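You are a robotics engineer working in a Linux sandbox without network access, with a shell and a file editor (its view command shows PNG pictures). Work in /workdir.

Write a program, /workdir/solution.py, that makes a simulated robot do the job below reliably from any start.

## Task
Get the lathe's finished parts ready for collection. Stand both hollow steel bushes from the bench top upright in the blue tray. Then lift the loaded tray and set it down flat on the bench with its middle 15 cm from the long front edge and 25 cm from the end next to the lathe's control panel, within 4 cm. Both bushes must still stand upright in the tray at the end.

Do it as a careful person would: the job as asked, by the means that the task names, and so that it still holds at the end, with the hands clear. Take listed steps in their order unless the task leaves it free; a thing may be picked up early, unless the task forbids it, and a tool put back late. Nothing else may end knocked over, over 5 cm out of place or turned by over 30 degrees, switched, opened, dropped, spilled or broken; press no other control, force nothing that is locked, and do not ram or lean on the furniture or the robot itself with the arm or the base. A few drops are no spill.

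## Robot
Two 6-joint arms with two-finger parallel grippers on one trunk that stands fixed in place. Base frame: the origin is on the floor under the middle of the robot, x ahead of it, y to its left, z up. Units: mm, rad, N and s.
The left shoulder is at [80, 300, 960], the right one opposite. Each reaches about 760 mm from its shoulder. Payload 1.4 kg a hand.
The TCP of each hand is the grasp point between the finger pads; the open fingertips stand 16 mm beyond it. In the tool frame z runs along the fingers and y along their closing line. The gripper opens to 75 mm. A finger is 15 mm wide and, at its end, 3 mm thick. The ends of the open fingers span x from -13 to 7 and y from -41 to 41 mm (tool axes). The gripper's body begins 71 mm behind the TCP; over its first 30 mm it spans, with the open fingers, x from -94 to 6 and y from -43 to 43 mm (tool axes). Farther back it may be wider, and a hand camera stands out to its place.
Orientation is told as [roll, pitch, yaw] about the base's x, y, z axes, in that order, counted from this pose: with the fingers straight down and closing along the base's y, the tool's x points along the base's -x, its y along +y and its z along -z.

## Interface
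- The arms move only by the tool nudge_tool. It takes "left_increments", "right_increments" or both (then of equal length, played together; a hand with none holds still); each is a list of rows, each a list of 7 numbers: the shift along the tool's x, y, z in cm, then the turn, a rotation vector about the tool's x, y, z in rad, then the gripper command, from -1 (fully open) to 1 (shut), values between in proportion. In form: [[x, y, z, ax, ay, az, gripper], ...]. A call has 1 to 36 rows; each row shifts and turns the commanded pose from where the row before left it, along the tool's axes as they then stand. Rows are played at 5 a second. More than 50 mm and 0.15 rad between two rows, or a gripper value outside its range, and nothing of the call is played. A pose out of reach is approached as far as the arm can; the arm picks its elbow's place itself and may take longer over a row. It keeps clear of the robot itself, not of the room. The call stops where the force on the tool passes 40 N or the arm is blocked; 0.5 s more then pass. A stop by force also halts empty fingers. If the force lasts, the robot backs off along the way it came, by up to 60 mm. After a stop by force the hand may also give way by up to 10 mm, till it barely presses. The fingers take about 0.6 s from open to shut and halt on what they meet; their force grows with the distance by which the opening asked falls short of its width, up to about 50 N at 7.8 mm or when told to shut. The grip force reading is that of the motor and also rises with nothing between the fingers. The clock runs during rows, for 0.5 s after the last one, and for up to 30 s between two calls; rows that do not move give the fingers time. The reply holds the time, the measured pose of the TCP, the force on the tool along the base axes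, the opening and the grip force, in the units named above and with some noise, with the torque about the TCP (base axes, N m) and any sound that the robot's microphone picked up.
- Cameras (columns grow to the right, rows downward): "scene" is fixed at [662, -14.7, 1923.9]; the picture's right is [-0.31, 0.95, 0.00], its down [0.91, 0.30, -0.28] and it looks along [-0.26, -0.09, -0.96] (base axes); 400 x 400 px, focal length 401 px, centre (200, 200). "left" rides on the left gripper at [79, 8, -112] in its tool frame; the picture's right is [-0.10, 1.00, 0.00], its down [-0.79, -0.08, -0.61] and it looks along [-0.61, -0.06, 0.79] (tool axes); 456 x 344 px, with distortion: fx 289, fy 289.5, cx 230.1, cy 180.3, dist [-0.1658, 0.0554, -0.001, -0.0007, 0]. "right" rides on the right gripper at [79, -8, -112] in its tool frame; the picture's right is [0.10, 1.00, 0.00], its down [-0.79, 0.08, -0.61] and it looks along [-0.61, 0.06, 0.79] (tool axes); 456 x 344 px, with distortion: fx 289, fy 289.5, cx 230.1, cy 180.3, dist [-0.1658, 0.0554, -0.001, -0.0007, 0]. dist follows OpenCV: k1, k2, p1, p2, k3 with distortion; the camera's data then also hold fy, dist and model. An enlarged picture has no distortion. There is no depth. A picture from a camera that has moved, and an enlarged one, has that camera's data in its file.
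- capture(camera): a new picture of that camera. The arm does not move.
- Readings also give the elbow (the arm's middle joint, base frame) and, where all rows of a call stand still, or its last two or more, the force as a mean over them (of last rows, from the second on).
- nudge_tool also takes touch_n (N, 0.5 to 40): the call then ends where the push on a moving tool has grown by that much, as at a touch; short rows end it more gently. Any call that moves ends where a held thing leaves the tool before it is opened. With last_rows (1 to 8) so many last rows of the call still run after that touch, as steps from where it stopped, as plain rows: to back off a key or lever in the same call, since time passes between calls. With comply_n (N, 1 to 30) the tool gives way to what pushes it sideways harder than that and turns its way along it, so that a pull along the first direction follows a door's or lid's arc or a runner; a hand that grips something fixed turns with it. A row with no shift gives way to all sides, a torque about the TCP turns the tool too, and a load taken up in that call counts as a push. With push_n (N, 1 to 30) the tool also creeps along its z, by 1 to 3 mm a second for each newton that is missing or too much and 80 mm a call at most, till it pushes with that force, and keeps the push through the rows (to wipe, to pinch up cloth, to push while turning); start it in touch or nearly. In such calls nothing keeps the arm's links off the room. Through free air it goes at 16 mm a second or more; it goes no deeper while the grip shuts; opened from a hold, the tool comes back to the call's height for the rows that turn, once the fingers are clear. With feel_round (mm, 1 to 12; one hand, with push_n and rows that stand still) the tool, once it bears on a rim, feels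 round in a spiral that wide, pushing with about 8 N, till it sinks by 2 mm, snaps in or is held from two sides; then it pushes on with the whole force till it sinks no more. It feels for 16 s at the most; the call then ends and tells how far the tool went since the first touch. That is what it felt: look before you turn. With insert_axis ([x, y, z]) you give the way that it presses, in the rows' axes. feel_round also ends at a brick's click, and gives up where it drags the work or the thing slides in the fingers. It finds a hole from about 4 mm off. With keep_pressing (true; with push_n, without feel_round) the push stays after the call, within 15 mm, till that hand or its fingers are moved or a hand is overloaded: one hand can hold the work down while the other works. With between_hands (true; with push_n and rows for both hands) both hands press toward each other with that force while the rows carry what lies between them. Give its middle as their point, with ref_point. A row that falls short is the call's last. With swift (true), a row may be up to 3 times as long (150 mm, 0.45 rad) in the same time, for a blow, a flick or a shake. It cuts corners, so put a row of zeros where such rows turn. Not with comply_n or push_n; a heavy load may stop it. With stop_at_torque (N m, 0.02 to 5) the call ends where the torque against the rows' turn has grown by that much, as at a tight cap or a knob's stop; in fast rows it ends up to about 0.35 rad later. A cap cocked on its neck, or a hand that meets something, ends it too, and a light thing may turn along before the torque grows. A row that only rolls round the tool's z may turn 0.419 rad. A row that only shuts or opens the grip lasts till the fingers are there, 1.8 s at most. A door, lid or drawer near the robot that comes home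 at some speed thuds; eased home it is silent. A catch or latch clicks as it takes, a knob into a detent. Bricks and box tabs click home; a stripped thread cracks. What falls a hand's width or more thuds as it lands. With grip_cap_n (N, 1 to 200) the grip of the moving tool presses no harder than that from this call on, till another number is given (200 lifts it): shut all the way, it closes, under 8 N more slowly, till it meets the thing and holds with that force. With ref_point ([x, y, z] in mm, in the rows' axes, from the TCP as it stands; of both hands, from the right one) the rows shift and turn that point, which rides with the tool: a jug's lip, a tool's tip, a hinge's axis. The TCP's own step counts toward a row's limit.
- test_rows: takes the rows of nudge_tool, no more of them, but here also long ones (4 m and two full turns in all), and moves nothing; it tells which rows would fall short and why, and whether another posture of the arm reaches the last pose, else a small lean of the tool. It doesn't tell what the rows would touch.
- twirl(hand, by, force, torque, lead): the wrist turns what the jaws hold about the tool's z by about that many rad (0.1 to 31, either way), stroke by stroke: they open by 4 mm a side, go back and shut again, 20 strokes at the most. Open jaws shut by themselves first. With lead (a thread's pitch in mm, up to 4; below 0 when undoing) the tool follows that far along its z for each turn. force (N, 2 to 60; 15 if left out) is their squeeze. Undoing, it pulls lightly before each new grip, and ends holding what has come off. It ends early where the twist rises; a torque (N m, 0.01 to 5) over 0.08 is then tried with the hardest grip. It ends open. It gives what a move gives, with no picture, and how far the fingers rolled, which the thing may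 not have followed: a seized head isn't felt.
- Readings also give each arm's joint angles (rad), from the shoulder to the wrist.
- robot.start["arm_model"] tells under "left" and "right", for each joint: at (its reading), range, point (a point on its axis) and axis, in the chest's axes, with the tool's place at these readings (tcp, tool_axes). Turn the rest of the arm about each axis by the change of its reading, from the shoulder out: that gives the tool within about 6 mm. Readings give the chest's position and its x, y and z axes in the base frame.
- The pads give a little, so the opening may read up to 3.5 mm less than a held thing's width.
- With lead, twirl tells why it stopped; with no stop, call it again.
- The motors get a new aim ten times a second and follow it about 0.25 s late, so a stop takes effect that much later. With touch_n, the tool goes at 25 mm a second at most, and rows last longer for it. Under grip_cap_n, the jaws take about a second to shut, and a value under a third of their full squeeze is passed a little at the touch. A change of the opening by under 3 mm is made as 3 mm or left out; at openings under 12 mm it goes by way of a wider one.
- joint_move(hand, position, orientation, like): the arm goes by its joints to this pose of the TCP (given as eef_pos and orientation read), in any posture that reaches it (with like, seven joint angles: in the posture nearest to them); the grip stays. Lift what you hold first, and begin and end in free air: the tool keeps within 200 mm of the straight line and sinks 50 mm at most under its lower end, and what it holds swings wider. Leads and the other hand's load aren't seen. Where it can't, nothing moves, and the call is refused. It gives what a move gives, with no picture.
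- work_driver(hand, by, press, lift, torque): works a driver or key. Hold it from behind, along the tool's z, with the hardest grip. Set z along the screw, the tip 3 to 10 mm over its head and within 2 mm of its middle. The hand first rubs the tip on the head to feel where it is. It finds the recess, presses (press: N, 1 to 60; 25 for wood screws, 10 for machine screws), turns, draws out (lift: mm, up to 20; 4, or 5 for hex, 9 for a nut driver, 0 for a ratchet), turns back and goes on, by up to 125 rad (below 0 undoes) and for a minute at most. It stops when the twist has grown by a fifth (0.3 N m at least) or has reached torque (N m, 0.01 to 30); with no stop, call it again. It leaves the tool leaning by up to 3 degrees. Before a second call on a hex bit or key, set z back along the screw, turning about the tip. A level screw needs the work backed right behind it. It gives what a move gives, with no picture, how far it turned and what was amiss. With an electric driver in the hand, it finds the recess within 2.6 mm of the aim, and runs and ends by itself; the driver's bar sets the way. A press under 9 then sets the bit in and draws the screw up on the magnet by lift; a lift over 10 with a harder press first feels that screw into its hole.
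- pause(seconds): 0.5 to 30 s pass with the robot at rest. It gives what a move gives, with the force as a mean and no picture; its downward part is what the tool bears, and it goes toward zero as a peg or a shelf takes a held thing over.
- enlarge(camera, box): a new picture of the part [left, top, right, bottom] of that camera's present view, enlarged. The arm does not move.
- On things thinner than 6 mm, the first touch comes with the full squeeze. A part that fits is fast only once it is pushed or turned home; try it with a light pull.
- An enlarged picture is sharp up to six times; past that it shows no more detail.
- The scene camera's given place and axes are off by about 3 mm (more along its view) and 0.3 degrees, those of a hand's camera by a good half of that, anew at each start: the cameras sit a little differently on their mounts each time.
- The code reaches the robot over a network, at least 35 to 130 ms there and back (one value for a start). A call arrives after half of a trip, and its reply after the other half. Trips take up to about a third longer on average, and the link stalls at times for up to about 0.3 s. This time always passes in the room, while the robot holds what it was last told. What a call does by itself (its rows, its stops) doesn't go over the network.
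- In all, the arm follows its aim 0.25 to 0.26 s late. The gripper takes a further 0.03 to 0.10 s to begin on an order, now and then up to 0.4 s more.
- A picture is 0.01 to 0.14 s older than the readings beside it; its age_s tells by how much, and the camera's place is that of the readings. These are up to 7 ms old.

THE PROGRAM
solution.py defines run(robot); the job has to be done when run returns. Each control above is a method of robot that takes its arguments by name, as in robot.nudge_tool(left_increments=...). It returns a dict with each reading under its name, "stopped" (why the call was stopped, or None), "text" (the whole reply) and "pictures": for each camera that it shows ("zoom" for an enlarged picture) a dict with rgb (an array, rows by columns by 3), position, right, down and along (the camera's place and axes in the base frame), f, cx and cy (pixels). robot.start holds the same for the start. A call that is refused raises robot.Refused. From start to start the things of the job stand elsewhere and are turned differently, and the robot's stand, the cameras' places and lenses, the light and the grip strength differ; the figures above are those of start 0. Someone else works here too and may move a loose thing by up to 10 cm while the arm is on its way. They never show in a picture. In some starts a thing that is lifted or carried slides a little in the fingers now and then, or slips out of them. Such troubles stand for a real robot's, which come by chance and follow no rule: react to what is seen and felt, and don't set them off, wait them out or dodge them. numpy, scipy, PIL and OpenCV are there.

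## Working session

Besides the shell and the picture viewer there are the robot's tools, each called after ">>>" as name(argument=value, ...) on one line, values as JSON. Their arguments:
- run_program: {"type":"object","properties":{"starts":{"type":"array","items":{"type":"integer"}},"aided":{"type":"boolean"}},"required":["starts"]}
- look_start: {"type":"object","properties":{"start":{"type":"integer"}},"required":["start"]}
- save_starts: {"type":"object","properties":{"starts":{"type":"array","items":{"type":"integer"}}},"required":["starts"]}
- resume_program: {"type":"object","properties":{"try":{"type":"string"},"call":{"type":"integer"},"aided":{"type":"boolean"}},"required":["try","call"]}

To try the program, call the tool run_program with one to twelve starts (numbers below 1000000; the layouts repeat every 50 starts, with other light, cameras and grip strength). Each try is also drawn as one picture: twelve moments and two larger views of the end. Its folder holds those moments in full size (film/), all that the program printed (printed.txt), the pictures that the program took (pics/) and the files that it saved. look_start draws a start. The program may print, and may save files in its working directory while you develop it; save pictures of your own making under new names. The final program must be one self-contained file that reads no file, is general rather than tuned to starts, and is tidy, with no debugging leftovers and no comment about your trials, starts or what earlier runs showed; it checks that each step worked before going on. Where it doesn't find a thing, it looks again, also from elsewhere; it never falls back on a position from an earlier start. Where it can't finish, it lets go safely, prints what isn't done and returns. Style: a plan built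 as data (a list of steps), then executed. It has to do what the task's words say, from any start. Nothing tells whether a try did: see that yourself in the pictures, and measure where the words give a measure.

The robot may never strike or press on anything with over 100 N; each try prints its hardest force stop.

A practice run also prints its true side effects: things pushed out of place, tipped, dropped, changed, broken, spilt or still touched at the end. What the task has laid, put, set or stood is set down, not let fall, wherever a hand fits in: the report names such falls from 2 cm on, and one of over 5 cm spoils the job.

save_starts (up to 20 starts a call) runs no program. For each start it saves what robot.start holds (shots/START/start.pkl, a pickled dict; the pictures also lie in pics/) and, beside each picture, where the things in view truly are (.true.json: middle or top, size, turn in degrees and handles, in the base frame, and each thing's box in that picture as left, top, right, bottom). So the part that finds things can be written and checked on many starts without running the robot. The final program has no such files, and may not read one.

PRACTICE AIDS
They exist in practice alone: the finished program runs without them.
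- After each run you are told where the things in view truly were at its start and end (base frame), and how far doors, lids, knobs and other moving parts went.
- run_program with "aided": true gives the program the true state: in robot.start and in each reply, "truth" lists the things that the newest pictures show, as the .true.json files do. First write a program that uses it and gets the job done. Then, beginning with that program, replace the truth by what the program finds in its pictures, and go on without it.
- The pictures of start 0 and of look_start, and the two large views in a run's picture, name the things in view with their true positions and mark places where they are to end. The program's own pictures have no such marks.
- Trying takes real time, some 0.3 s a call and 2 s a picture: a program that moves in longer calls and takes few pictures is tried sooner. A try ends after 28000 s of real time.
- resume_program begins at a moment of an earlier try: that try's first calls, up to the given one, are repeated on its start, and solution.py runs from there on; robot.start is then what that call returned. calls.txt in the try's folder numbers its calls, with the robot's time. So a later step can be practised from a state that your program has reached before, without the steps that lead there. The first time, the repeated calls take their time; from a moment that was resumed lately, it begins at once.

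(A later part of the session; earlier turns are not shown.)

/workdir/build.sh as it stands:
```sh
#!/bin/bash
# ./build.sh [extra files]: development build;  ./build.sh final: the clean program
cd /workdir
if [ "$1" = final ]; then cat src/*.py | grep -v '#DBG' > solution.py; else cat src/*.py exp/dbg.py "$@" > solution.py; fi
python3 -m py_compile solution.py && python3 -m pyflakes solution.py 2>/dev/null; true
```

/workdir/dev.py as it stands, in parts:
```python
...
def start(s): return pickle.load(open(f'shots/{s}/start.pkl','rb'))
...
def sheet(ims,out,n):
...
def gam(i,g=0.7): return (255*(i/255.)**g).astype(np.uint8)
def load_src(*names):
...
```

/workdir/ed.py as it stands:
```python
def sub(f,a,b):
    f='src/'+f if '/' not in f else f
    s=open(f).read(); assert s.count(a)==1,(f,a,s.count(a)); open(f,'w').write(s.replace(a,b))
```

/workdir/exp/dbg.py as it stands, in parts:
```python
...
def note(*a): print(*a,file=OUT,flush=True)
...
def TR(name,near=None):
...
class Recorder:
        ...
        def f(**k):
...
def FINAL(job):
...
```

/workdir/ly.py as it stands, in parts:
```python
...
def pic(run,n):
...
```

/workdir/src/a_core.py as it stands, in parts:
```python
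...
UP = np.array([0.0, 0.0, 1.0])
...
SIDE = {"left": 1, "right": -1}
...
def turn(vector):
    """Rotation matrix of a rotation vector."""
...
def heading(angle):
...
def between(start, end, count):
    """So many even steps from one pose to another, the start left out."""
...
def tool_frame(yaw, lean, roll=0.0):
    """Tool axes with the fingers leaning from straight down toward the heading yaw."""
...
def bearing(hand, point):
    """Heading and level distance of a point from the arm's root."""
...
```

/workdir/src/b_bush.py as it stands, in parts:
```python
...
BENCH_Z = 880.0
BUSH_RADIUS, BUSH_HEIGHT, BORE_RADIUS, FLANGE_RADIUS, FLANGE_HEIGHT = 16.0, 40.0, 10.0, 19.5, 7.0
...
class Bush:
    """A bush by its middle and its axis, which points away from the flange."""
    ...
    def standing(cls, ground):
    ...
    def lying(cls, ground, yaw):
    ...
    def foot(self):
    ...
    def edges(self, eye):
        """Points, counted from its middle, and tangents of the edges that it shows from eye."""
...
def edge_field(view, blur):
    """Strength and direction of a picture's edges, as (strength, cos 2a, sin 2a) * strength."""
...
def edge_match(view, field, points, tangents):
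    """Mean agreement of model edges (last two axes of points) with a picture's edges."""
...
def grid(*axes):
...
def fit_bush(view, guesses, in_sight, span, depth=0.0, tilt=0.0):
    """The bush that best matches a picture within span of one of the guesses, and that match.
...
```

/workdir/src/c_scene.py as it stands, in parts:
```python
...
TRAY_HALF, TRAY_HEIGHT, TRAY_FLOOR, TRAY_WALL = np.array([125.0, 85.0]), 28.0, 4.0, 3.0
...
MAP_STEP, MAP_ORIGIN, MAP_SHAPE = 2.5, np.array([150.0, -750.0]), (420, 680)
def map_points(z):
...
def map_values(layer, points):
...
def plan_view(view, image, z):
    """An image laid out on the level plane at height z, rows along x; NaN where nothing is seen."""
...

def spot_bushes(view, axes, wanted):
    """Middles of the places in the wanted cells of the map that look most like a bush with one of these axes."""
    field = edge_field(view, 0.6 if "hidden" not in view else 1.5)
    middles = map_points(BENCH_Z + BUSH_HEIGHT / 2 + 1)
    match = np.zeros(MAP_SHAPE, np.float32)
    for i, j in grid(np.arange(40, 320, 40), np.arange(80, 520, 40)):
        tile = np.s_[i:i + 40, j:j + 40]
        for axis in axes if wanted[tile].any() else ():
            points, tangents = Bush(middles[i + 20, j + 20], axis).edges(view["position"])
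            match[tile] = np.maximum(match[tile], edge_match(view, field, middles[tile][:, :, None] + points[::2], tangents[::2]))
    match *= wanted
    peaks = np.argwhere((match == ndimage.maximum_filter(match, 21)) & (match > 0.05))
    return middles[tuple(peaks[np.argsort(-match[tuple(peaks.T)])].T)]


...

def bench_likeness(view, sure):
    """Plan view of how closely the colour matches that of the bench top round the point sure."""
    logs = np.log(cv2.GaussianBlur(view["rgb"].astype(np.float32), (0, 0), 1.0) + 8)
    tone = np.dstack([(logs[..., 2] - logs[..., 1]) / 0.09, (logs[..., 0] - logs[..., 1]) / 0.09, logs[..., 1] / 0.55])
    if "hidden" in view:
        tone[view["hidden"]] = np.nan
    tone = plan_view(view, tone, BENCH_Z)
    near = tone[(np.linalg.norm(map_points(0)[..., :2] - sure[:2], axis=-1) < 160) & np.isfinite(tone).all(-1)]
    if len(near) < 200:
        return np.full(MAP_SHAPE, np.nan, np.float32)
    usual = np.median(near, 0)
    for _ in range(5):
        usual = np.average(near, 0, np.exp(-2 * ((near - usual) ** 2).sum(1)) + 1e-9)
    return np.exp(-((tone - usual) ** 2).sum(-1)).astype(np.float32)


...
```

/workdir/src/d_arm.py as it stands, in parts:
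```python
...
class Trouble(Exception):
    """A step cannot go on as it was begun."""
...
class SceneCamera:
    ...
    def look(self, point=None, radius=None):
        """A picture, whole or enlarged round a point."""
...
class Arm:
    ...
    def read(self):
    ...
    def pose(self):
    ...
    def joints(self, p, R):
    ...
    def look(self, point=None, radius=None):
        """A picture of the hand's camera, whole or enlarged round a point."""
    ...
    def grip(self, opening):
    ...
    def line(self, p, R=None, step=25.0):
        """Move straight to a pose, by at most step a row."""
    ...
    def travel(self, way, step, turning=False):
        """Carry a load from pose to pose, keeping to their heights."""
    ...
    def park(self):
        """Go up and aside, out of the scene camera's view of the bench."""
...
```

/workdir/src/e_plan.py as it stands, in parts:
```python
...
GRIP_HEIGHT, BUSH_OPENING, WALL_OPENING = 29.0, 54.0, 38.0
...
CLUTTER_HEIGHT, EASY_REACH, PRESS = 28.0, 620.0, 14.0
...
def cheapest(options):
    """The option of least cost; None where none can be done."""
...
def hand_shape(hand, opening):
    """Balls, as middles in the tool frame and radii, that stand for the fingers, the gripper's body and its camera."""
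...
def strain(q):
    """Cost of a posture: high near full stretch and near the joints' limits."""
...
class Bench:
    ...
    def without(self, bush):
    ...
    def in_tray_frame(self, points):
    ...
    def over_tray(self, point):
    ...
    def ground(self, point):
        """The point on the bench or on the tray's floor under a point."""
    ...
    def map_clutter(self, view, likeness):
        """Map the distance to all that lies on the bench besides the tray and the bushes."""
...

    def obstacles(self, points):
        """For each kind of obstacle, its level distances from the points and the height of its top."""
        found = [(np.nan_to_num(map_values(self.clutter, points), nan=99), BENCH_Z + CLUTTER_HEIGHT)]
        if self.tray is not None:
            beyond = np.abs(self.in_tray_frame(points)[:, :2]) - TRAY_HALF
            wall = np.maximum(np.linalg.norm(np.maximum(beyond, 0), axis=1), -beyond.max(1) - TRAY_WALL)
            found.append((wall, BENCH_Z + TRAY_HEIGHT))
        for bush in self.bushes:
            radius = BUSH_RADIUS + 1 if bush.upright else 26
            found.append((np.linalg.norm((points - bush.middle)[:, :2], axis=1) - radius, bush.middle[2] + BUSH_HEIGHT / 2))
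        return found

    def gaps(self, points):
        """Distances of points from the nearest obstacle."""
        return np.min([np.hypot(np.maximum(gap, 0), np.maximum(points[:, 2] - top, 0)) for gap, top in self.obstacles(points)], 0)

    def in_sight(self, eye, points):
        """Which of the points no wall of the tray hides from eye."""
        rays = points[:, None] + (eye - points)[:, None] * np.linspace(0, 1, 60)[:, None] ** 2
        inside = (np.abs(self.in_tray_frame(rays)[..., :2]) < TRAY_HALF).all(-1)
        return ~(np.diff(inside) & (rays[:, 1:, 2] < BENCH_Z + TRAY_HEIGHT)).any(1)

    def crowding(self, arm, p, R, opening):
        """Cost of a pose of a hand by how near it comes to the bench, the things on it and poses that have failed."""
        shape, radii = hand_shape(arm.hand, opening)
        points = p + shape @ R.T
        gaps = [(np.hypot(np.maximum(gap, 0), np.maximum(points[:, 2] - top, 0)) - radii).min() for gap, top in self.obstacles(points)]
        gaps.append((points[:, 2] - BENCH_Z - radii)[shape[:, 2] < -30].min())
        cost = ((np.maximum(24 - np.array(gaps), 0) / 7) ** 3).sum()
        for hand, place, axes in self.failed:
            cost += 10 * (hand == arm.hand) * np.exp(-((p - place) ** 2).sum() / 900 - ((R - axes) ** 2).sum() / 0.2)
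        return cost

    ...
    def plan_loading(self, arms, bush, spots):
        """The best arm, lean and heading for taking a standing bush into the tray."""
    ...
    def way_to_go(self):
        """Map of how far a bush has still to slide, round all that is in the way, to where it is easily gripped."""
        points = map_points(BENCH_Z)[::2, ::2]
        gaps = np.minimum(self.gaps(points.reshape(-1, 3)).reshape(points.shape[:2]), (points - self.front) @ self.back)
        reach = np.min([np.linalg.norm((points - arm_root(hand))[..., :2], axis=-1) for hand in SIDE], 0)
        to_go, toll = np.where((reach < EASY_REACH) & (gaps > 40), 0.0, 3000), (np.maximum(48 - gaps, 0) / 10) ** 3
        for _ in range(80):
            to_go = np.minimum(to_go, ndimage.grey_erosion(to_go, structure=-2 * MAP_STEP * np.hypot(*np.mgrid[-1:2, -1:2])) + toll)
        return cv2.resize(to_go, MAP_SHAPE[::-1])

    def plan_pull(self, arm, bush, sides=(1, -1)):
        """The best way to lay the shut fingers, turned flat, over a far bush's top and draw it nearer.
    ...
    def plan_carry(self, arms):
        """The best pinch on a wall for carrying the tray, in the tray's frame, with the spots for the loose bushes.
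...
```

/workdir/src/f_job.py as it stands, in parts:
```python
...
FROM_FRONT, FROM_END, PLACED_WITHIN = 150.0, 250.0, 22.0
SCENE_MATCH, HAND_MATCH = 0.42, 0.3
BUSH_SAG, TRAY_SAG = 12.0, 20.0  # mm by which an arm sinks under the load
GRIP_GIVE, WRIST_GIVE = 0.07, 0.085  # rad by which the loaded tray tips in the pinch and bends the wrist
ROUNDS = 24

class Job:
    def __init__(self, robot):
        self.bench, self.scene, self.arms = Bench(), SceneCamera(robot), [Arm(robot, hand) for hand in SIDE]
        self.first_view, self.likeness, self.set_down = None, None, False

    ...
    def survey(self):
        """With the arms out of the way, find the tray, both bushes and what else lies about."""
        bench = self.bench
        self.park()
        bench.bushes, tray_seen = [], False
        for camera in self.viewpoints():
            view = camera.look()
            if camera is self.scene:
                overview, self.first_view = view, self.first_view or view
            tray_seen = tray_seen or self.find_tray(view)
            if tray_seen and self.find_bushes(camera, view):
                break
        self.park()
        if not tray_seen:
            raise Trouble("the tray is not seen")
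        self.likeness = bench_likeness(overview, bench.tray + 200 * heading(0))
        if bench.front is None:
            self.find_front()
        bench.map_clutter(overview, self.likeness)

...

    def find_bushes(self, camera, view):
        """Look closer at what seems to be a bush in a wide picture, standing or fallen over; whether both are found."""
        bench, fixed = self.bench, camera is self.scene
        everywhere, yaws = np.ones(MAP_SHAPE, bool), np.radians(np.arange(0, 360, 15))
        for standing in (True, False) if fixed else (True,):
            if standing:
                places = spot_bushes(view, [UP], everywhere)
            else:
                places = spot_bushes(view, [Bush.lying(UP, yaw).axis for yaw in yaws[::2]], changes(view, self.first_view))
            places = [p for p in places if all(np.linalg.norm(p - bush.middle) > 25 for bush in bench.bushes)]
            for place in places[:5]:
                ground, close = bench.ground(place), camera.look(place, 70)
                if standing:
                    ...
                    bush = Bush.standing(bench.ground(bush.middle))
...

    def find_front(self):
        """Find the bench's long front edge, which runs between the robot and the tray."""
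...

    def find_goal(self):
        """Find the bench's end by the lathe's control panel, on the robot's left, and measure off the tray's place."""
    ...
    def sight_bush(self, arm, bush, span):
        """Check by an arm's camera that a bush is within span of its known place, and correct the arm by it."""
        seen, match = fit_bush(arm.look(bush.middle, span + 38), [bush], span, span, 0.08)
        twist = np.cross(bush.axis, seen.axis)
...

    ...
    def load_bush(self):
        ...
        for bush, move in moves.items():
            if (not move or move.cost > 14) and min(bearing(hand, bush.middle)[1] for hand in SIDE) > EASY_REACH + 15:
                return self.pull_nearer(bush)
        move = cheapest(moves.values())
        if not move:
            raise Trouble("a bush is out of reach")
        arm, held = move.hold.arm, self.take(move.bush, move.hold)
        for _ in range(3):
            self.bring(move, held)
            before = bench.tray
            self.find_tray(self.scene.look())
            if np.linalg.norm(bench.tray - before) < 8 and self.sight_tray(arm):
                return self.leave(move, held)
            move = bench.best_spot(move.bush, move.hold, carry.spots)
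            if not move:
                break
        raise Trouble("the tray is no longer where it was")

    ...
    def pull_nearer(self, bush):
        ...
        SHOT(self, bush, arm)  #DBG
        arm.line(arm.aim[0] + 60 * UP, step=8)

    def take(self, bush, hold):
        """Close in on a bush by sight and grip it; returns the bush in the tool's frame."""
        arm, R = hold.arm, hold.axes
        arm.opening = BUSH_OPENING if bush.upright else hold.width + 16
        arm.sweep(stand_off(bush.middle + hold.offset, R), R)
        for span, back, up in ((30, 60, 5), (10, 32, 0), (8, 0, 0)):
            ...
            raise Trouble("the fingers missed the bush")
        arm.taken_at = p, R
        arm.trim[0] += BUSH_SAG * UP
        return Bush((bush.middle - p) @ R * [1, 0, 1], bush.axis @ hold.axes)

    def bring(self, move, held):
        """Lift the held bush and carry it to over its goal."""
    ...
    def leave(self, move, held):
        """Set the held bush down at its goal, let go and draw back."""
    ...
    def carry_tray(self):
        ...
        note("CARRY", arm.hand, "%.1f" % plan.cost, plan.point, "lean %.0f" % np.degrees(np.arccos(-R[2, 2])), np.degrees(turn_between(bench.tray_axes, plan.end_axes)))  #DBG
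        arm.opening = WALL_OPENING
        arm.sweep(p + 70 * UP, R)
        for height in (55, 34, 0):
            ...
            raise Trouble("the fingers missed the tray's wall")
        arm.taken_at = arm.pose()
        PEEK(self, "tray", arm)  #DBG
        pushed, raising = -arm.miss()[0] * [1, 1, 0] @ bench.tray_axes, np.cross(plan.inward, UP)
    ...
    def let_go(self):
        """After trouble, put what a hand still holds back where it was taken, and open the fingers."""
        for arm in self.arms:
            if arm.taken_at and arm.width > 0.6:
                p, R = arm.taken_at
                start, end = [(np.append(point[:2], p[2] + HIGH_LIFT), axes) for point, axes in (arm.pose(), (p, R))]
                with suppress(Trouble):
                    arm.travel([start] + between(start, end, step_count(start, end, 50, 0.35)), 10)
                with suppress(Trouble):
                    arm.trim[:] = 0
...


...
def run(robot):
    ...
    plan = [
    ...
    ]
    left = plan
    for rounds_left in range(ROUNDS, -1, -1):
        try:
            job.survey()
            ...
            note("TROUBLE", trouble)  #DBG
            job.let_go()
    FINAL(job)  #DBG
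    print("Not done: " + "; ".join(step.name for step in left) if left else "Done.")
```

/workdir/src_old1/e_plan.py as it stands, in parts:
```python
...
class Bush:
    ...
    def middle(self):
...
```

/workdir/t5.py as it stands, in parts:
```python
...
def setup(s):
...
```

```bash
cd /workdir && python3 - <<'E'
from ed import sub
s=open('src/c_scene.py').read()
a=s.index('def spot_bushes'); b=s.index('def bench_likeness')
s=s[:a]+'''def peaks(layer, least):
    """Points of the bench at which a map has a peak above least, the highest first."""
    cells = np.argwhere((layer == ndimage.maximum_filter(layer, 21)) & (layer > least))
    return map_points(BENCH_Z)[tuple(cells[np.argsort(-layer[tuple(cells.T)])].T)]


def spot_standing(view):
    """The places that look most like a standing bush in a wide picture."""
    field = edge_field(view, 0.6 if "hidden" not in view else 1.5)
    middles = map_points(BENCH_Z + BUSH_HEIGHT / 2 + 1)
    match = np.zeros(MAP_SHAPE, np.float32)
    for i, j in grid(np.arange(40, 320, 40), np.arange(80, 520, 40)):
        tile = np.s_[i:i + 40, j:j + 40]
        points, tangents = Bush(middles[i + 20, j + 20]).edges(view["position"])
        match[tile] = edge_match(view, field, middles[tile][:, :, None] + points[::2], tangents[::2])
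    return peaks(match, 0.05)


def spot_new(view, earlier):
    """The places of bush-sized blots that an earlier picture of the fixed camera does not show."""
    image = view["rgb"].astype(np.float32)
    blot, change = (np.abs(image - other).sum(2) for other in (cv2.medianBlur(view["rgb"], 31), earlier["rgb"]))
    size = cv2.GaussianBlur(np.minimum(blot, change), (0, 0), view["f"] / 100)
    return peaks(np.nan_to_num(plan_view(view, size - np.median(size), BENCH_Z + 25)), 6)


'''+s[b:]
open('src/c_scene.py','w').write(s)
E
cat > t11.py <<'E'
from ly import *
G=load_src(); globals().update(G); np.set_printoptions(precision=0,suppress=True)
def scenes(run): return sorted(int(f.split('/')[-1].split('_')[0]) for f in glob.glob(f'runs/{run}/pics/*_scene.png'))
for run,P in [('019_start0',[(623,-8)]),('019_start36',[(390,47),(639,131)]),('019_start49',[(432,30)]),('018_start43',[(757,171)]),('020_start223',[(577,99)]),('020_start203',[(454,221),(449,362)]),('020_start208',[(456,363),(603,370)]),('020_start239',[(553,88),(418,77)]),('020_start235',[(501,74),(503,208)])]:
    S=[n for n in scenes(run) if n>0]; c=spot_new(pic(run,S[-1]),pic(run,S[0]))
    print(run,len(c),[(int(np.argmin(np.linalg.norm(c[:,:2]-p,axis=1))),int(np.linalg.norm(c[:,:2]-p,axis=1).min())) for p in P])
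E
python3 t11.py
```

```text
019_start0 5 [(1, 4)]
019_start36 6 [(0, 5), (1, 13)]
019_start49 5 [(1, 7)]
018_start43 1 [(0, 6)]
020_start223 5 [(1, 5)]
020_start203 7 [(0, 2), (1, 3)]
020_start208 10 [(0, 2), (1, 7)]
020_start239 15 [(1, 2), (0, 2)]
020_start235 8 [(0, 4), (1, 5)]
```

```bash
cd /workdir && python3 - <<'E'
from ed import sub
s=open('src/f_job.py').read()
a=s.index('    def find_bushes'); b=s.index('    def find_front')
s=s[:a]+'''    def new_places(self, places):
        return [p for p in places if all(np.linalg.norm((p - bush.middle)[:2]) > 25 for bush in self.bench.bushes)][:5]

    def find_standing(self, camera, view):
        """Look closer at what seems to be a standing bush in a wide picture."""
        bench, fixed = self.bench, camera is self.scene
        for place in self.new_places(spot_standing(view)):
            if len(bench.bushes) < 2:
                guess = Bush.standing(bench.ground(place))
                bush, match = fit_bush(camera.look(guess.middle, 70), [guess], bench.in_sight, 9, *((0, 0) if fixed else (12, 0.08)))
                note("  bush", bush.middle, "%.2f" % match, TR("bush", bush.middle))  #DBG
                if match > STANDING_MATCH:
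                    bench.bushes.append(Bush.standing(bench.ground(bush.middle)))

    def find_fallen(self, view):
        """Look closer at what is new in a picture of the fixed camera, for a bush that has fallen over."""
        bench, fits = self.bench, []
        for place in self.new_places(spot_new(view, self.first_view)):
            guesses = [Bush.lying(bench.ground(place), yaw) for yaw in np.radians(np.arange(0, 360, 10))]
            fits.append(fit_bush(self.scene.look(guesses[0].middle, 70), guesses, bench.in_sight, 15, 0, 0.12))
            note("  lying %.0f" % np.degrees(fits[-1][0].yaw), fits[-1][0].middle, "%.2f" % fits[-1][1], TR("bush", place))  #DBG
        for bush, match in sorted(fits, key=lambda fit: -fit[1]):
            if match > FALLEN_MATCH and len(bench.bushes) < 2 and self.new_places([bush.middle]):
                bench.bushes.append(Bush.lying(bench.ground(bush.middle), bush.yaw))

'''+s[b:]
open('src/f_job.py','w').write(s)
sub('f_job.py','''            if tray_seen and self.find_bushes(camera, view):
                break
''','''            if tray_seen:
                self.find_standing(camera, view)
            if tray_seen and len(bench.bushes) < 2 and camera is self.scene:
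                self.find_fallen(view)
            if len(bench.bushes) == 2:
                break
''')
sub('f_job.py',"SCENE_MATCH, HAND_MATCH = 0.42, 0.3","STANDING_MATCH, FALLEN_MATCH, HAND_MATCH = 0.42, 0.36, 0.3")
sub('f_job.py',"[bush], span, span, 0.08)","[bush], self.bench.in_sight, span, span, 0.08)")
sub('f_job.py','''            if (not move or move.cost > 14) and min(bearing(hand, bush.middle)[1] for hand in SIDE) > EASY_REACH + 15:
                return self.pull_nearer(bush)
''','''            pull = None if move and move.cost < 14 else cheapest(bench.plan_pull(arm, bush) for arm in self.arms)
            if pull:
                return self.pull_nearer(bush, pull)
''')
sub('f_job.py','''        if not move:
            return self.pull_nearer(bush)
        held = self.take(bush, move.hold)
        self.bring(move, held)
        self.leave(move, held)

    def pull_nearer(self, bush):
        """Slide a bush that is too far off for a grip toward the robot, with the fingers pressing on its top."""
        pull = cheapest(self.bench.plan_pull(arm, bush) for arm in self.arms)
        if not pull:
            raise Trouble("a bush is out of reach")
        arm = pull.arm
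''','''        if move:
            held = self.take(bush, move.hold)
            self.bring(move, held)
            return self.leave(move, held)
        pull = cheapest(self.bench.plan_pull(arm, bush) for arm in self.arms)
        if not pull:
            raise Trouble("a fallen bush is out of reach")
        self.pull_nearer(bush, pull)

    def pull_nearer(self, bush, pull):
        """Slide a bush that is badly placed for a grip toward the robot, with the fingers pressing on its top."""
        arm = pull.arm
        self.attempt = arm.hand, bush.middle + pull.offset, pull.axes
''')
sub('f_job.py','''        arm.opening = BUSH_OPENING if bush.upright else hold.width + 16
''','''        self.attempt = arm.hand, bush.middle + hold.offset, R
        arm.opening = BUSH_OPENING if bush.upright else hold.width + 16
''')
sub('f_job.py','''        arm.taken_at = p, R
''','''        arm.taken_at, self.attempt = (p, R), None
''')
sub('f_job.py','''        arm.opening = WALL_OPENING
''','''        arm.opening, self.attempt = WALL_OPENING, (arm.hand, p, R)
''')
sub('f_job.py',"        arm.taken_at = arm.pose()\n","        arm.taken_at, self.attempt = arm.pose(), None\n")
sub('f_job.py','''        arm.line(arm.aim[0] + 60 * UP, step=8)
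''','''        arm.line(arm.aim[0] + 60 * UP, step=8)
        self.attempt = None
''')
sub('f_job.py',"self.first_view, self.likeness, self.set_down = None, None, False","self.first_view, self.likeness, self.attempt, self.set_down = None, None, None, False")
sub('f_job.py','''        """After trouble, put what a hand still holds back where it was taken, and open the fingers."""
''','''        """After trouble, put what a hand still holds back where it was taken, and open the fingers.

        An approach that has failed is kept in mind, so that the next one comes from elsewhere.
        """
        if self.attempt:
            self.bench.failed.append(self.attempt)
        self.attempt = None
''')
sub('f_job.py',"ROUNDS = 24","ROUNDS, TROUBLES = 50, 16")
sub('f_job.py','''    left = plan
    for rounds_left in range(ROUNDS, -1, -1):
''','''    left, troubles = plan, 0
    for rounds_left in range(ROUNDS, -1, -1):
''')
sub('f_job.py','''            job.let_go()
    FINAL''','''            job.let_go()
            troubles += 1
            if troubles > TROUBLES:
                break
    FINAL''')
E
cat > t12.py <<'E'
from t5 import *
from multiprocessing import Pool
def case(a):
    s,seed=a; rng=np.random.default_rng(s*100+seed); arms,b=setup(s); v=start(s)['pictures']['scene']
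    b.map_clutter(v,bench_likeness(v,b.tray+200*heading(0)))
    m=map_points(0); b.clutter[m[...,0]<600]=99
    x=max(b.bushes,key=lambda x:min(bearing(h,x.middle)[1] for h in SIDE))
    while seed:
        p=x.middle+heading(rng.uniform(0,7))*rng.uniform(60,90)
        if b.without(x).gaps((p-20*UP)[None])[0]>25 and not b.over_tray(p) and min(bearing(h,p)[1] for h in SIDE)<780: x.middle=p; break
    out='%d/%d r%.0f:'%(s,seed,min(bearing(h,x.middle)[1] for h in SIDE))
    for k in range(25):
        c=b.plan_carry(arms); mv=b.plan_loading(arms,x,c.spots)
        pull=None if mv and mv.cost<14 else cheapest(b.plan_pull(a,x) for a in arms)
        if not pull: out+=' GRIP %s %.0f l%.0f'%(mv.hold.arm.hand[0],mv.cost,np.degrees(np.arccos(-mv.axes[2,2]))) if mv else ' STUCK'; break
        lean=np.degrees(np.arccos(-pull.axes[2,2])); L=np.linalg.norm(pull.stroke); ang=np.degrees(np.arctan2(-pull.stroke[1],-pull.stroke[0])-bearing(pull.arm.hand,x.middle)[0])
        x.middle=x.middle+pull.stroke*np.interp(lean,(60,72),(0.6,0.17)); out+=' %s%.0f/%.0f'%(pull.arm.hand[0],L,ang)
    return out+' gap %.0f'%b.without(x).gaps(x.foot[None])[0]
if __name__=='__main__':
    with Pool(2) as p:
        for r in p.imap(case,[(s,k) for s in map(int,sys.argv[2:]) for k in map(int,sys.argv[1].split(','))]): print(r)
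E
time OMP_NUM_THREADS=1 python3 t12.py 0 21 38 33 16 29 30 24 4 26 20 32 41 23 13 8 31 43 39 35 10
```

```text
multiprocessing.pool.RemoteTraceback: 
"""
Traceback (most recent call last):
  File "/workdir/t12.py", line 14, in case
    pull=None if mv and mv.cost<14 else cheapest(b.plan_pull(a,x) for a in arms)
                                        ~~~~~~~~^^^^^^^^^^^^^^^^^^^^^^^^^^^^^^^^
  File "<string>", line 705, in cheapest
  File "<string>", line 705, in <genexpr>
  File "/workdir/t12.py", line 14, in <genexpr>
    pull=None if mv and mv.cost<14 else cheapest(b.plan_pull(a,x) for a in arms)
                                                 ~~~~~~~~~~~^^^^^
  File "<string>", line 905, in plan_pull
  File "<string>", line 882, in way_to_go
  File "<string>", line 808, in gaps
  File "<string>", line 796, in obstacles
  File "<string>", line 304, in map_values
  File "<string>", line 130, in sample
cv2.error: OpenCV(4.12.0) /io/opencv/modules/imgproc/src/imgwarp.cpp:1713: error: (-215:Assertion failed) dst.cols < SHRT_MAX && dst.rows < SHRT_MAX && src.cols < SHRT_MAX && src.rows < SHRT_MAX in function 'remap'

"""

The above exception was the direct cause of the following exception:

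Traceback (most recent call last):
  File "/workdir/t12.py", line 21, in <module>
    for r in p.imap(case,[(s,k) for s in map(int,sys.argv[2:]) for k in map(int,sys.argv[1].split(','))]): print(r)
             ~~~~~~^^^^^^^^^^^^^^^^^^^^^^^^^^^^^^^^^^^^^^^^^^^^^^^^^^^^^^^^^^^^^^^^^^^^^^^^^^^^^^^^^^^^^^
cv2.error: OpenCV(4.12.0) /io/opencv/modules/imgproc/src/imgwarp.cpp:1713: error: (-215:Assertion failed) dst.cols < SHRT_MAX && dst.rows < SHRT_MAX && src.cols < SHRT_MAX && src.rows < SHRT_MAX in function 'remap'


real	0m1.707s
user	0m2.485s
sys	0m0.192s
```

```bash
cd /workdir && python3 - <<'E'
from ed import sub
s=open('src/e_plan.py').read()
a=s.index('    def obstacles'); b=s.index('    def in_sight')
s=s[:a]+'''    def obstacles(self, points):
        """For each kind of obstacle, its level distances from the points and the height of its top."""
        found = [(np.nan_to_num(map_values(self.clutter, points), nan=99), BENCH_Z + CLUTTER_HEIGHT)]
        if self.tray is not None:
            beyond = np.abs(self.in_tray_frame(points)[..., :2]) - TRAY_HALF
            wall = np.maximum(np.linalg.norm(np.maximum(beyond, 0), axis=-1), -beyond.max(-1) - TRAY_WALL)
            found.append((wall, BENCH_Z + TRAY_HEIGHT))
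        for bush in self.bushes:
            radius = BUSH_RADIUS + 1 if bush.upright else 26
            found.append((np.linalg.norm((points - bush.middle)[..., :2], axis=-1) - radius, bush.middle[2] + BUSH_HEIGHT / 2))
        return found

    def distances(self, points):
        """For each kind of obstacle, its distances from the points."""
        return np.array([np.hypot(np.maximum(gap, 0), np.maximum(points[..., 2] - top, 0)) for gap, top in self.obstacles(points)])

    def gaps(self, points):
        """Distances of points from the nearest obstacle."""
        return self.distances(points).min(0)

'''+s[b:]
open('src/e_plan.py','w').write(s)
sub('e_plan.py',"self.gaps(points.reshape(-1, 3)).reshape(points.shape[:2])","self.gaps(points)")
sub('e_plan.py','''        gaps = [(np.hypot(np.maximum(gap, 0), np.maximum(points[:, 2] - top, 0)) - radii).min() for gap, top in self.obstacles(points)]
        gaps.append((points[:, 2] - BENCH_Z - radii)[shape[:, 2] < -30].min())
        cost = ((np.maximum(24 - np.array(gaps), 0) / 7) ** 3).sum()
''','''        gaps = np.append((self.distances(points) - radii).min(1), (points[:, 2] - BENCH_Z - radii)[shape[:, 2] < -30].min())
        cost = ((np.maximum(24 - gaps, 0) / 7) ** 3).sum()
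''')
E
time OMP_NUM_THREADS=1 python3 t12.py 0 21 38 33 16 29 30 24 4 26 20 32 41 23 13 8 31 43 39 35 10
```

```text
21/0 r670: l60/-10 GRIP l 5 l52 gap 164
38/0 r680: l60/0 GRIP l 7 l52 gap 129
33/0 r682: l60/10 GRIP l 7 l52 gap 149
16/0 r697: l60/0 GRIP l 11 l55 gap 96
29/0 r712: l60/0 l60/0 GRIP l 8 l52 gap 139
30/0 r714: l60/0 l60/0 GRIP l 8 l52 gap 110
24/0 r715: l60/0 l60/0 GRIP l 8 l52 gap 108
4/0 r719: l60/0 l60/0 GRIP l 11 l55 gap 148
26/0 r729: l60/0 l60/0 l60/0 GRIP l 7 l52 gap 116
20/0 r731: l60/-0 l60/-0 l60/-0 GRIP l 6 l52 gap 119
32/0 r732: l60/-0 l60/-0 l60/-0 GRIP l 7 l52 gap 110
41/0 r732: l60/0 l60/0 l60/0 GRIP l 9 l52 gap 162
23/0 r735: l60/-0 l60/0 l60/0 GRIP l 7 l52 gap 90
13/0 r749: l60/-30 l60/-40 l60/-20 l60/-20 l60/-10 l60/0 GRIP l 9 l52 gap 48
8/0 r769: l32/0 l36/0 l36/0 l60/-10 l60/-10 l60/0 l60/0 l60/0 GRIP l 6 l52 gap 82
31/0 r771: l27/-0 l32/-0 l36/-0 l36/-0 l60/0 l60/0 l60/0 l60/0 l60/0 GRIP l 5 l52 gap 99
43/0 r776: l23/0 l27/0 l32/0 l36/0 l36/0 l60/10 l60/10 l60/10 l60/10 l60/10 GRIP l 7 l52 gap 60
39/0 r778: r19/20 r23/30 r27/-30 r32/-10 r36/0 r36/-10 r60/-10 r60/-10 r60/-10 r45/10 r30/20 GRIP r 34 l55 gap 34
35/0 r655: GRIP l 12 l55 gap 180
10/0 r655: GRIP l 9 l55 gap 138
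real	0m56.146s
user	1m41.226s
sys	0m0.506s
```

```bash
cd /workdir && cat > t13.py <<'E'
from t5 import *
from ly import pic
ims=[]
for s,run in ((39,'020_start239'),(13,'020_start213')):
    arms,b=setup(s); v=pic(run,min(int(f.split('/')[-1].split('_')[0]) for f in glob.glob(f'runs/{run}/pics/*_scene.png') if '000_' not in f))
    b.map_clutter(v,bench_likeness(v,b.tray+200*heading(0)))
    x=max(b.bushes,key=lambda x:min(bearing(h,x.middle)[1] for h in SIDE))
    T=b.without(x).way_to_go(); im=np.nan_to_num(plan_view(v,v['rgb'],880)).astype(np.uint8); im=gam(im)
    im[b.clutter==0]=(255,0,255); k=3; im=cv2.resize(im,None,fx=k,fy=k); T=cv2.resize(T,None,fx=k,fy=k)
    L=np.minimum(T,400)//25+(T>0.5); im[(L!=np.roll(L,1,0))|(L!=np.roll(L,1,1))]=(255,255,0)
    for it in range(25):
        u=((x.middle[:2]-MAP_ORIGIN)/2.5*k).astype(int); cv2.circle(im,(int(u[1]),int(u[0])),3,(255,0,0),-1)
        c=b.plan_carry(arms); mv=b.plan_loading(arms,x,c.spots)
        pull=None if mv and mv.cost<14 else cheapest(b.plan_pull(a,x) for a in arms)
        print(x.middle,mv and '%.0f'%mv.cost,pull and ('%.0f'%pull.cost,pull.stroke))
        if not pull: break
        x.middle=x.middle+pull.stroke*np.interp(np.degrees(np.arccos(-pull.axes[2,2])),(60,72),(0.6,0.17))
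    ims.append(im[300:1000,400:1150][::-1,::-1])
sheet(ims,'v.png',2)
E
python3 t13.py
```

```text
[ 834. -219.  900.] None ('33', array([-17.,  -8.,  -0.]))
[ 831. -220.  900.] None ('26', array([-19., -14.,  -0.]))
[ 828. -223.  900.] None ('19', array([-25.,  11.,  -0.]))
[ 824. -221.  900.] None ('14', array([-32.,   2.,  -0.]))
[ 818. -220.  900.] None ('10', array([-36.,  -4.,  -0.]))
[ 812. -221.  900.] None ('6', array([-36.,   3.,  -0.]))
[ 806. -221.  900.] None ('-4', array([-60.,   4.,  -0.]))
[ 796. -220.  900.] None ('-7', array([-60.,   4.,  -0.]))
[ 781. -219.  900.] None ('-10', array([-60.,   4.,  -0.]))
[ 754. -217.  900.] None ('-7', array([-43., -13.,  -0.]))
[ 728. -225.  900.] 46 ('-2', array([-27., -13.,  -0.]))
[ 712. -233.  900.] 34 None
[751. -11. 900.] None ('-1', array([-35.,  49.,  -0.]))
[745.  -3. 900.] None ('-2', array([-26.,  54.,  -0.]))
[741.   6. 900.] None ('-7', array([-44.,  41.,  -0.]))
[733.  13. 900.] None ('-10', array([-44.,  41.,  -0.]))
[719.  26. 900.] None ('-14', array([-51.,  32.,  -0.]))
[696.  41. 900.] None ('-14', array([-56.,  23.,  -0.]))
[663.  55. 900.] 9 None
```

View /workdir/v.png

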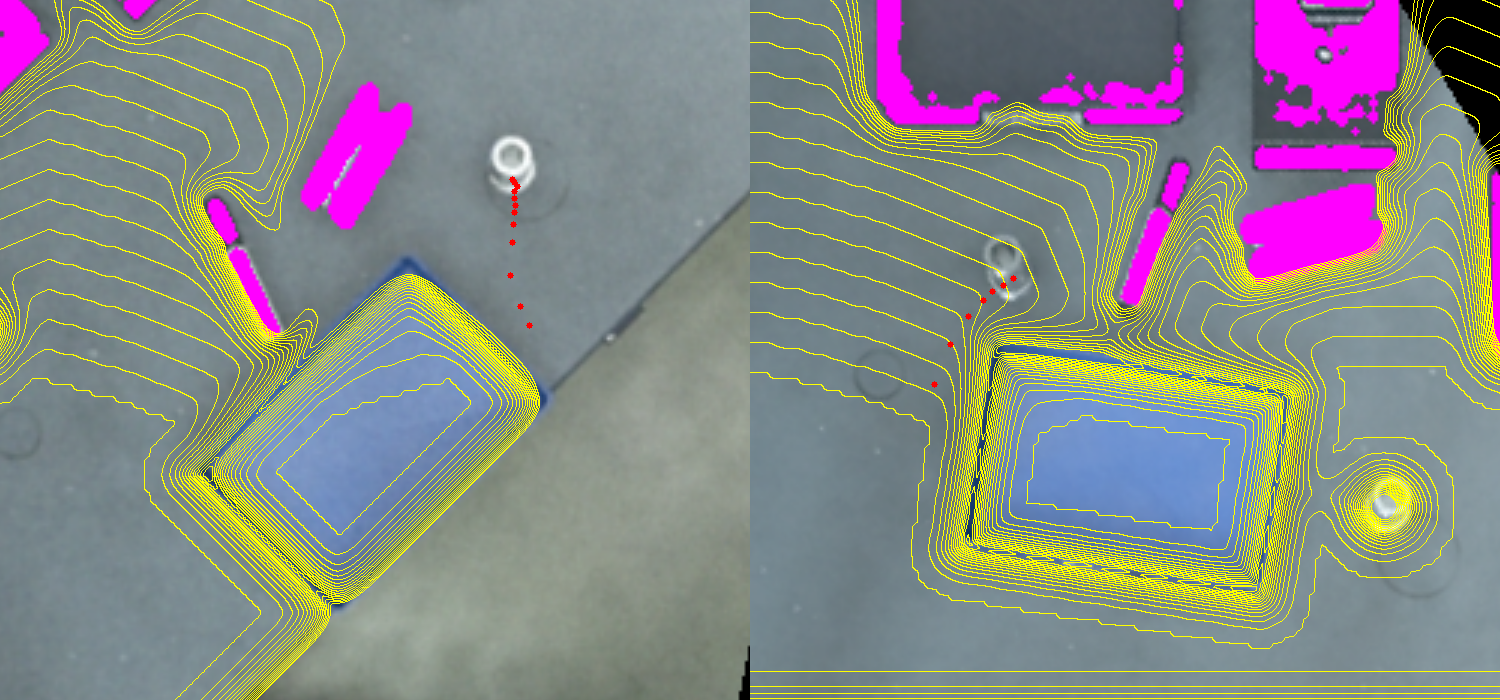

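```bash
cd /workdir && cat > exp/topple.py <<'E'
def topple(job,rng,count,in_tray):
    job.survey(); bench=job.bench; job.find_goal(); job.park()
    for k in range(count):
        carry=bench.plan_carry(job.arms)
        move=cheapest(bench.plan_loading(job.arms,b,carry.spots) for b in bench.bushes if b.upright and not bench.over_tray(b.middle))
        if not move or move.cost>14: break
        arm=move.hold.arm
        try:
            held=job.take(move.bush,move.hold)
            inside=rng.random()<in_tray
            for _ in range(6000):
                g=bench.tray+bench.tray_axes@np.append(rng.uniform(-1,1,2)*(TRAY_HALF-35),0) if inside else move.bush.foot+(bench.tray-move.bush.foot)*rng.random()+np.append(rng.normal(0,30,2),0)
                if bench.without(move.bush).gaps(g[None])[0]<35 or (g-bench.front)@bench.back<90 or bench.over_tray(g)!=inside: continue
                R=tool_frame(bearing(arm.hand,g)[0],np.arccos(-move.hold.axes[2,2])); R2=turn(heading(rng.uniform(0,7))*1.15)@R
                sh,ra=hand_shape(arm.hand,54.)
                p=g+UP*max(45,40-((sh@R2.T)[:,2]-ra).min())
                if p[2]<BENCH_Z+62 and max(strain(arm.joints(*x)) for x in between((p,R),(p,R2),4)+[(p+50*UP,R2)])<8: break
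            arm.travel([(np.append(arm.aim[0][:2],BENCH_Z+80),arm.aim[1]),(np.append(p[:2],BENCH_Z+80),R)],25)
            arm.line(p+20*UP,R2,step=25); arm.line(p,R2); arm.taken_at=None; arm.grip(60); arm.line(p+50*UP)
        except Trouble as t: note('harness trouble',t); job.let_go()
        bench.bushes.remove(move.bush); job.park()
    job.scene.robot.pause(seconds=3)
def seed(job): return int(abs(job.scene.robot.start['pictures']['scene']['position'][0])*1000)
def HARNESS(job):
    try: topple(job,np.random.default_rng(seed(job)),2,0.6)
    except Exception as e: note('harness error',repr(e))
    note('HARNESS END')
ROUNDS,TROUBLES=12,4
_ff=Job.find_fallen; NF=[0]
def ff(self,view):
    self.scene.look=lambda *a,_l=SceneCamera.look:(lambda v:(NF.__setitem__(0,NF[0]+1),pickle.dump((v,a,LAST.get('truth'),self.bench.tray,self.bench.tray_axes),open('fall%02d.pkl'%NF[0],'wb')),v)[-1])(_l(self.scene,*a))
    _ff(self,view); del self.scene.look
Job.find_fallen=ff
E
./build.sh exp/topple.py
```

```text
(no output)
```

>>> run_program(starts=[301,311,317,336], aided=true)

```text
start 301: the program ran to its end; ended at 367 s after 298 calls; force stops 0; side effects: bush tipped; check tray was pushed out of place; marker was pushed out of place; picture: runs/022_start301/film.png
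truly, at the start (base frame, mm): turned bush middle [467.0, -342.0, 900.0], turned -106.0 degrees; finished parts tray top [404.0, -60.0, 882.0], turned -90.0 degrees; coolant-wet bush middle [567.0, 83.0, 900.0], turned 58.0 degrees; finished parts tray middle [404.0, -60.0, 894.0], turned -90.0 degrees; inspection bench top [690.0, -360.0, 880.0], turned -90.0 degrees; hex key set middle [574.0, -210.0, 894.0], turned -75.0 degrees; marker pen middle [574.0, -80.0, 889.0], turned -20.0 degrees; parts scale tare button middle [644.0, -495.0, 899.0], slid to -0.0 (shut 0.0, open 2.0); parts scale middle [730.0, -440.0, 889.0], turned -90.0 degrees
truly, at the end (base frame, mm): turned bush middle [595.0, -89.0, 898.0], turned -133.0 degrees; finished parts tray top [768.0, -34.0, 882.0], turned -156.0 degrees; coolant-wet bush middle [563.0, 78.0, 900.0], turned 57.0 degrees; finished parts tray middle [768.0, -34.0, 894.0], turned -156.0 degrees; inspection bench top [690.0, -360.0, 880.0], turned -90.0 degrees; steel blank middle [432.0, -880.0, 914.0], turned -90.0 degrees
truly, parts that move: parts scale tare button slides from 0 (shut) to 2 (open) mm: -0 at the start, -0 to -0 on the way, -0 at the end; calliper sliding jaw slides from 0 (shut) to 150 (open) mm: -0 at the start, -0 to -0 on the way, -0 at the end; comparator plunger slides from 0 (shut) to 7 (open) mm: -0 at the start, -0 to -0 on the way, -0 at the end
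Trouble: the tray is no longer where it was
Trouble: no hand can carry the tray to its place
Trouble: no hand can carry the tray to its place
Trouble: no hand can carry the tray to its place
Trouble: no hand can carry the tray to its place
Not done: stand the first bush in the tray; stand the second bush in the tray; lift the loaded tray to its place

start 311: the program ran to its end; ended at 227 s after 189 calls; force stops 0; side effects: none; picture: runs/022_start311/film.png
truly, at the start (base frame, mm): turned bush middle [446.0, -363.0, 900.0], turned -30.0 degrees; finished parts tray top [370.0, -74.0, 882.0], turned 100.0 degrees; coolant-wet bush middle [535.0, 127.0, 900.0], turned -142.0 degrees; finished parts tray middle [370.0, -74.0, 894.0], turned 100.0 degrees; inspection bench top [640.0, -360.0, 880.0], turned -90.0 degrees; hex key set middle [559.0, -210.0, 894.0], turned -75.0 degrees; marker pen middle [559.0, -80.0, 889.0], turned -20.0 degrees; parts scale tare button middle [594.0, -495.0, 899.0], slid to -0.0 (shut 0.0, open 2.0); parts scale middle [680.0, -440.0, 889.0], turned -90.0 degrees; comparator plunger middle [793.0, -220.0, 1023.0], slid to -0.0 (shut 0.0, open 7.0); batch card middle [600.0, -620.0, 881.0], turned -86.0 degrees
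truly, at the end (base frame, mm): turned bush middle [407.0, 153.0, 904.0], turned -45.0 degrees; finished parts tray top [432.0, 218.0, 882.0], turned 90.0 degrees; coolant-wet bush middle [403.0, 291.0, 904.0], turned -155.0 degrees; finished parts tray middle [432.0, 218.0, 894.0], turned 90.0 degrees; inspection bench top [640.0, -360.0, 880.0], turned -90.0 degrees; steel blank middle [382.0, -880.0, 914.0], turned -90.0 degrees; steel blank middle [458.0, -880.0, 914.0], turned -90.0 degrees
truly, parts that move: parts scale tare button slides from 0 (shut) to 2 (open) mm: -0 at the start, -0 to -0 on the way, -0 at the end; comparator plunger slides from 0 (shut) to 7 (open) mm: -0 at the start, -0 to -0 on the way, -0 at the end
Trouble: the tray is no longer where it was
Trouble: the tray is no longer where it was
Trouble: a pose is out of reach
Done.

start 317: the program ran to its end; ended at 196 s after 168 calls; force stops 0; side effects: none; picture: runs/022_start317/film.png
truly, at the start (base frame, mm): turned bush middle [475.0, -295.0, 900.0], turned -158.0 degrees; finished parts tray top [403.0, -110.0, 882.0], turned -90.0 degrees; coolant-wet bush middle [544.0, 68.0, 900.0], turned 74.0 degrees; finished parts tray middle [403.0, -110.0, 894.0], turned -90.0 degrees; inspection bench top [690.0, -410.0, 880.0], turned -90.0 degrees; hex key set middle [573.0, -260.0, 894.0], turned -75.0 degrees; marker pen middle [573.0, -130.0, 889.0], turned -20.0 degrees
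truly, at the end (base frame, mm): turned bush middle [439.0, 94.0, 904.0], turned -133.0 degrees; finished parts tray top [476.0, 162.0, 882.0], turned -90.0 degrees; coolant-wet bush middle [448.0, 234.0, 904.0], turned 117.0 degrees; finished parts tray middle [476.0, 162.0, 894.0], turned -90.0 degrees; inspection bench top [690.0, -410.0, 880.0], turned -90.0 degrees
truly, parts that move: comparator plunger slides from 0 (shut) to 7 (open) mm: -0 at the start, -0 to -0 on the way, -0 at the end
Trouble: stopped in row 5 (left hand): the held thing left the tool; the commanded pose is now the measured one
Done.

start 336: the program ran to its end; ended at 186 s after 154 calls; force stops 0; side effects: wet bush was dropped, not set down; coolant-wet bush was let fall 7 cm into its place; picture: runs/022_start336/film.png
truly, at the start (base frame, mm): turned bush middle [463.0, -189.0, 900.0], turned -127.0 degrees; finished parts tray top [446.0, -2.0, 882.0], turned 92.0 degrees; coolant-wet bush middle [596.0, 184.0, 900.0], turned -62.0 degrees; finished parts tray middle [446.0, -2.0, 894.0], turned 92.0 degrees; hex key set middle [651.0, -160.0, 894.0], turned -75.0 degrees; marker pen middle [651.0, -30.0, 889.0], turned -20.0 degrees
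truly, at the end (base frame, mm): turned bush middle [499.0, 307.0, 904.0], turned -5.0 degrees; finished parts tray top [532.0, 244.0, 882.0], turned 93.0 degrees; coolant-wet bush middle [571.0, 311.0, 904.0], turned -17.0 degrees; finished parts tray middle [532.0, 244.0, 894.0], turned 93.0 degrees; steel blank middle [482.0, -830.0, 914.0], turned -90.0 degrees
Done.
```

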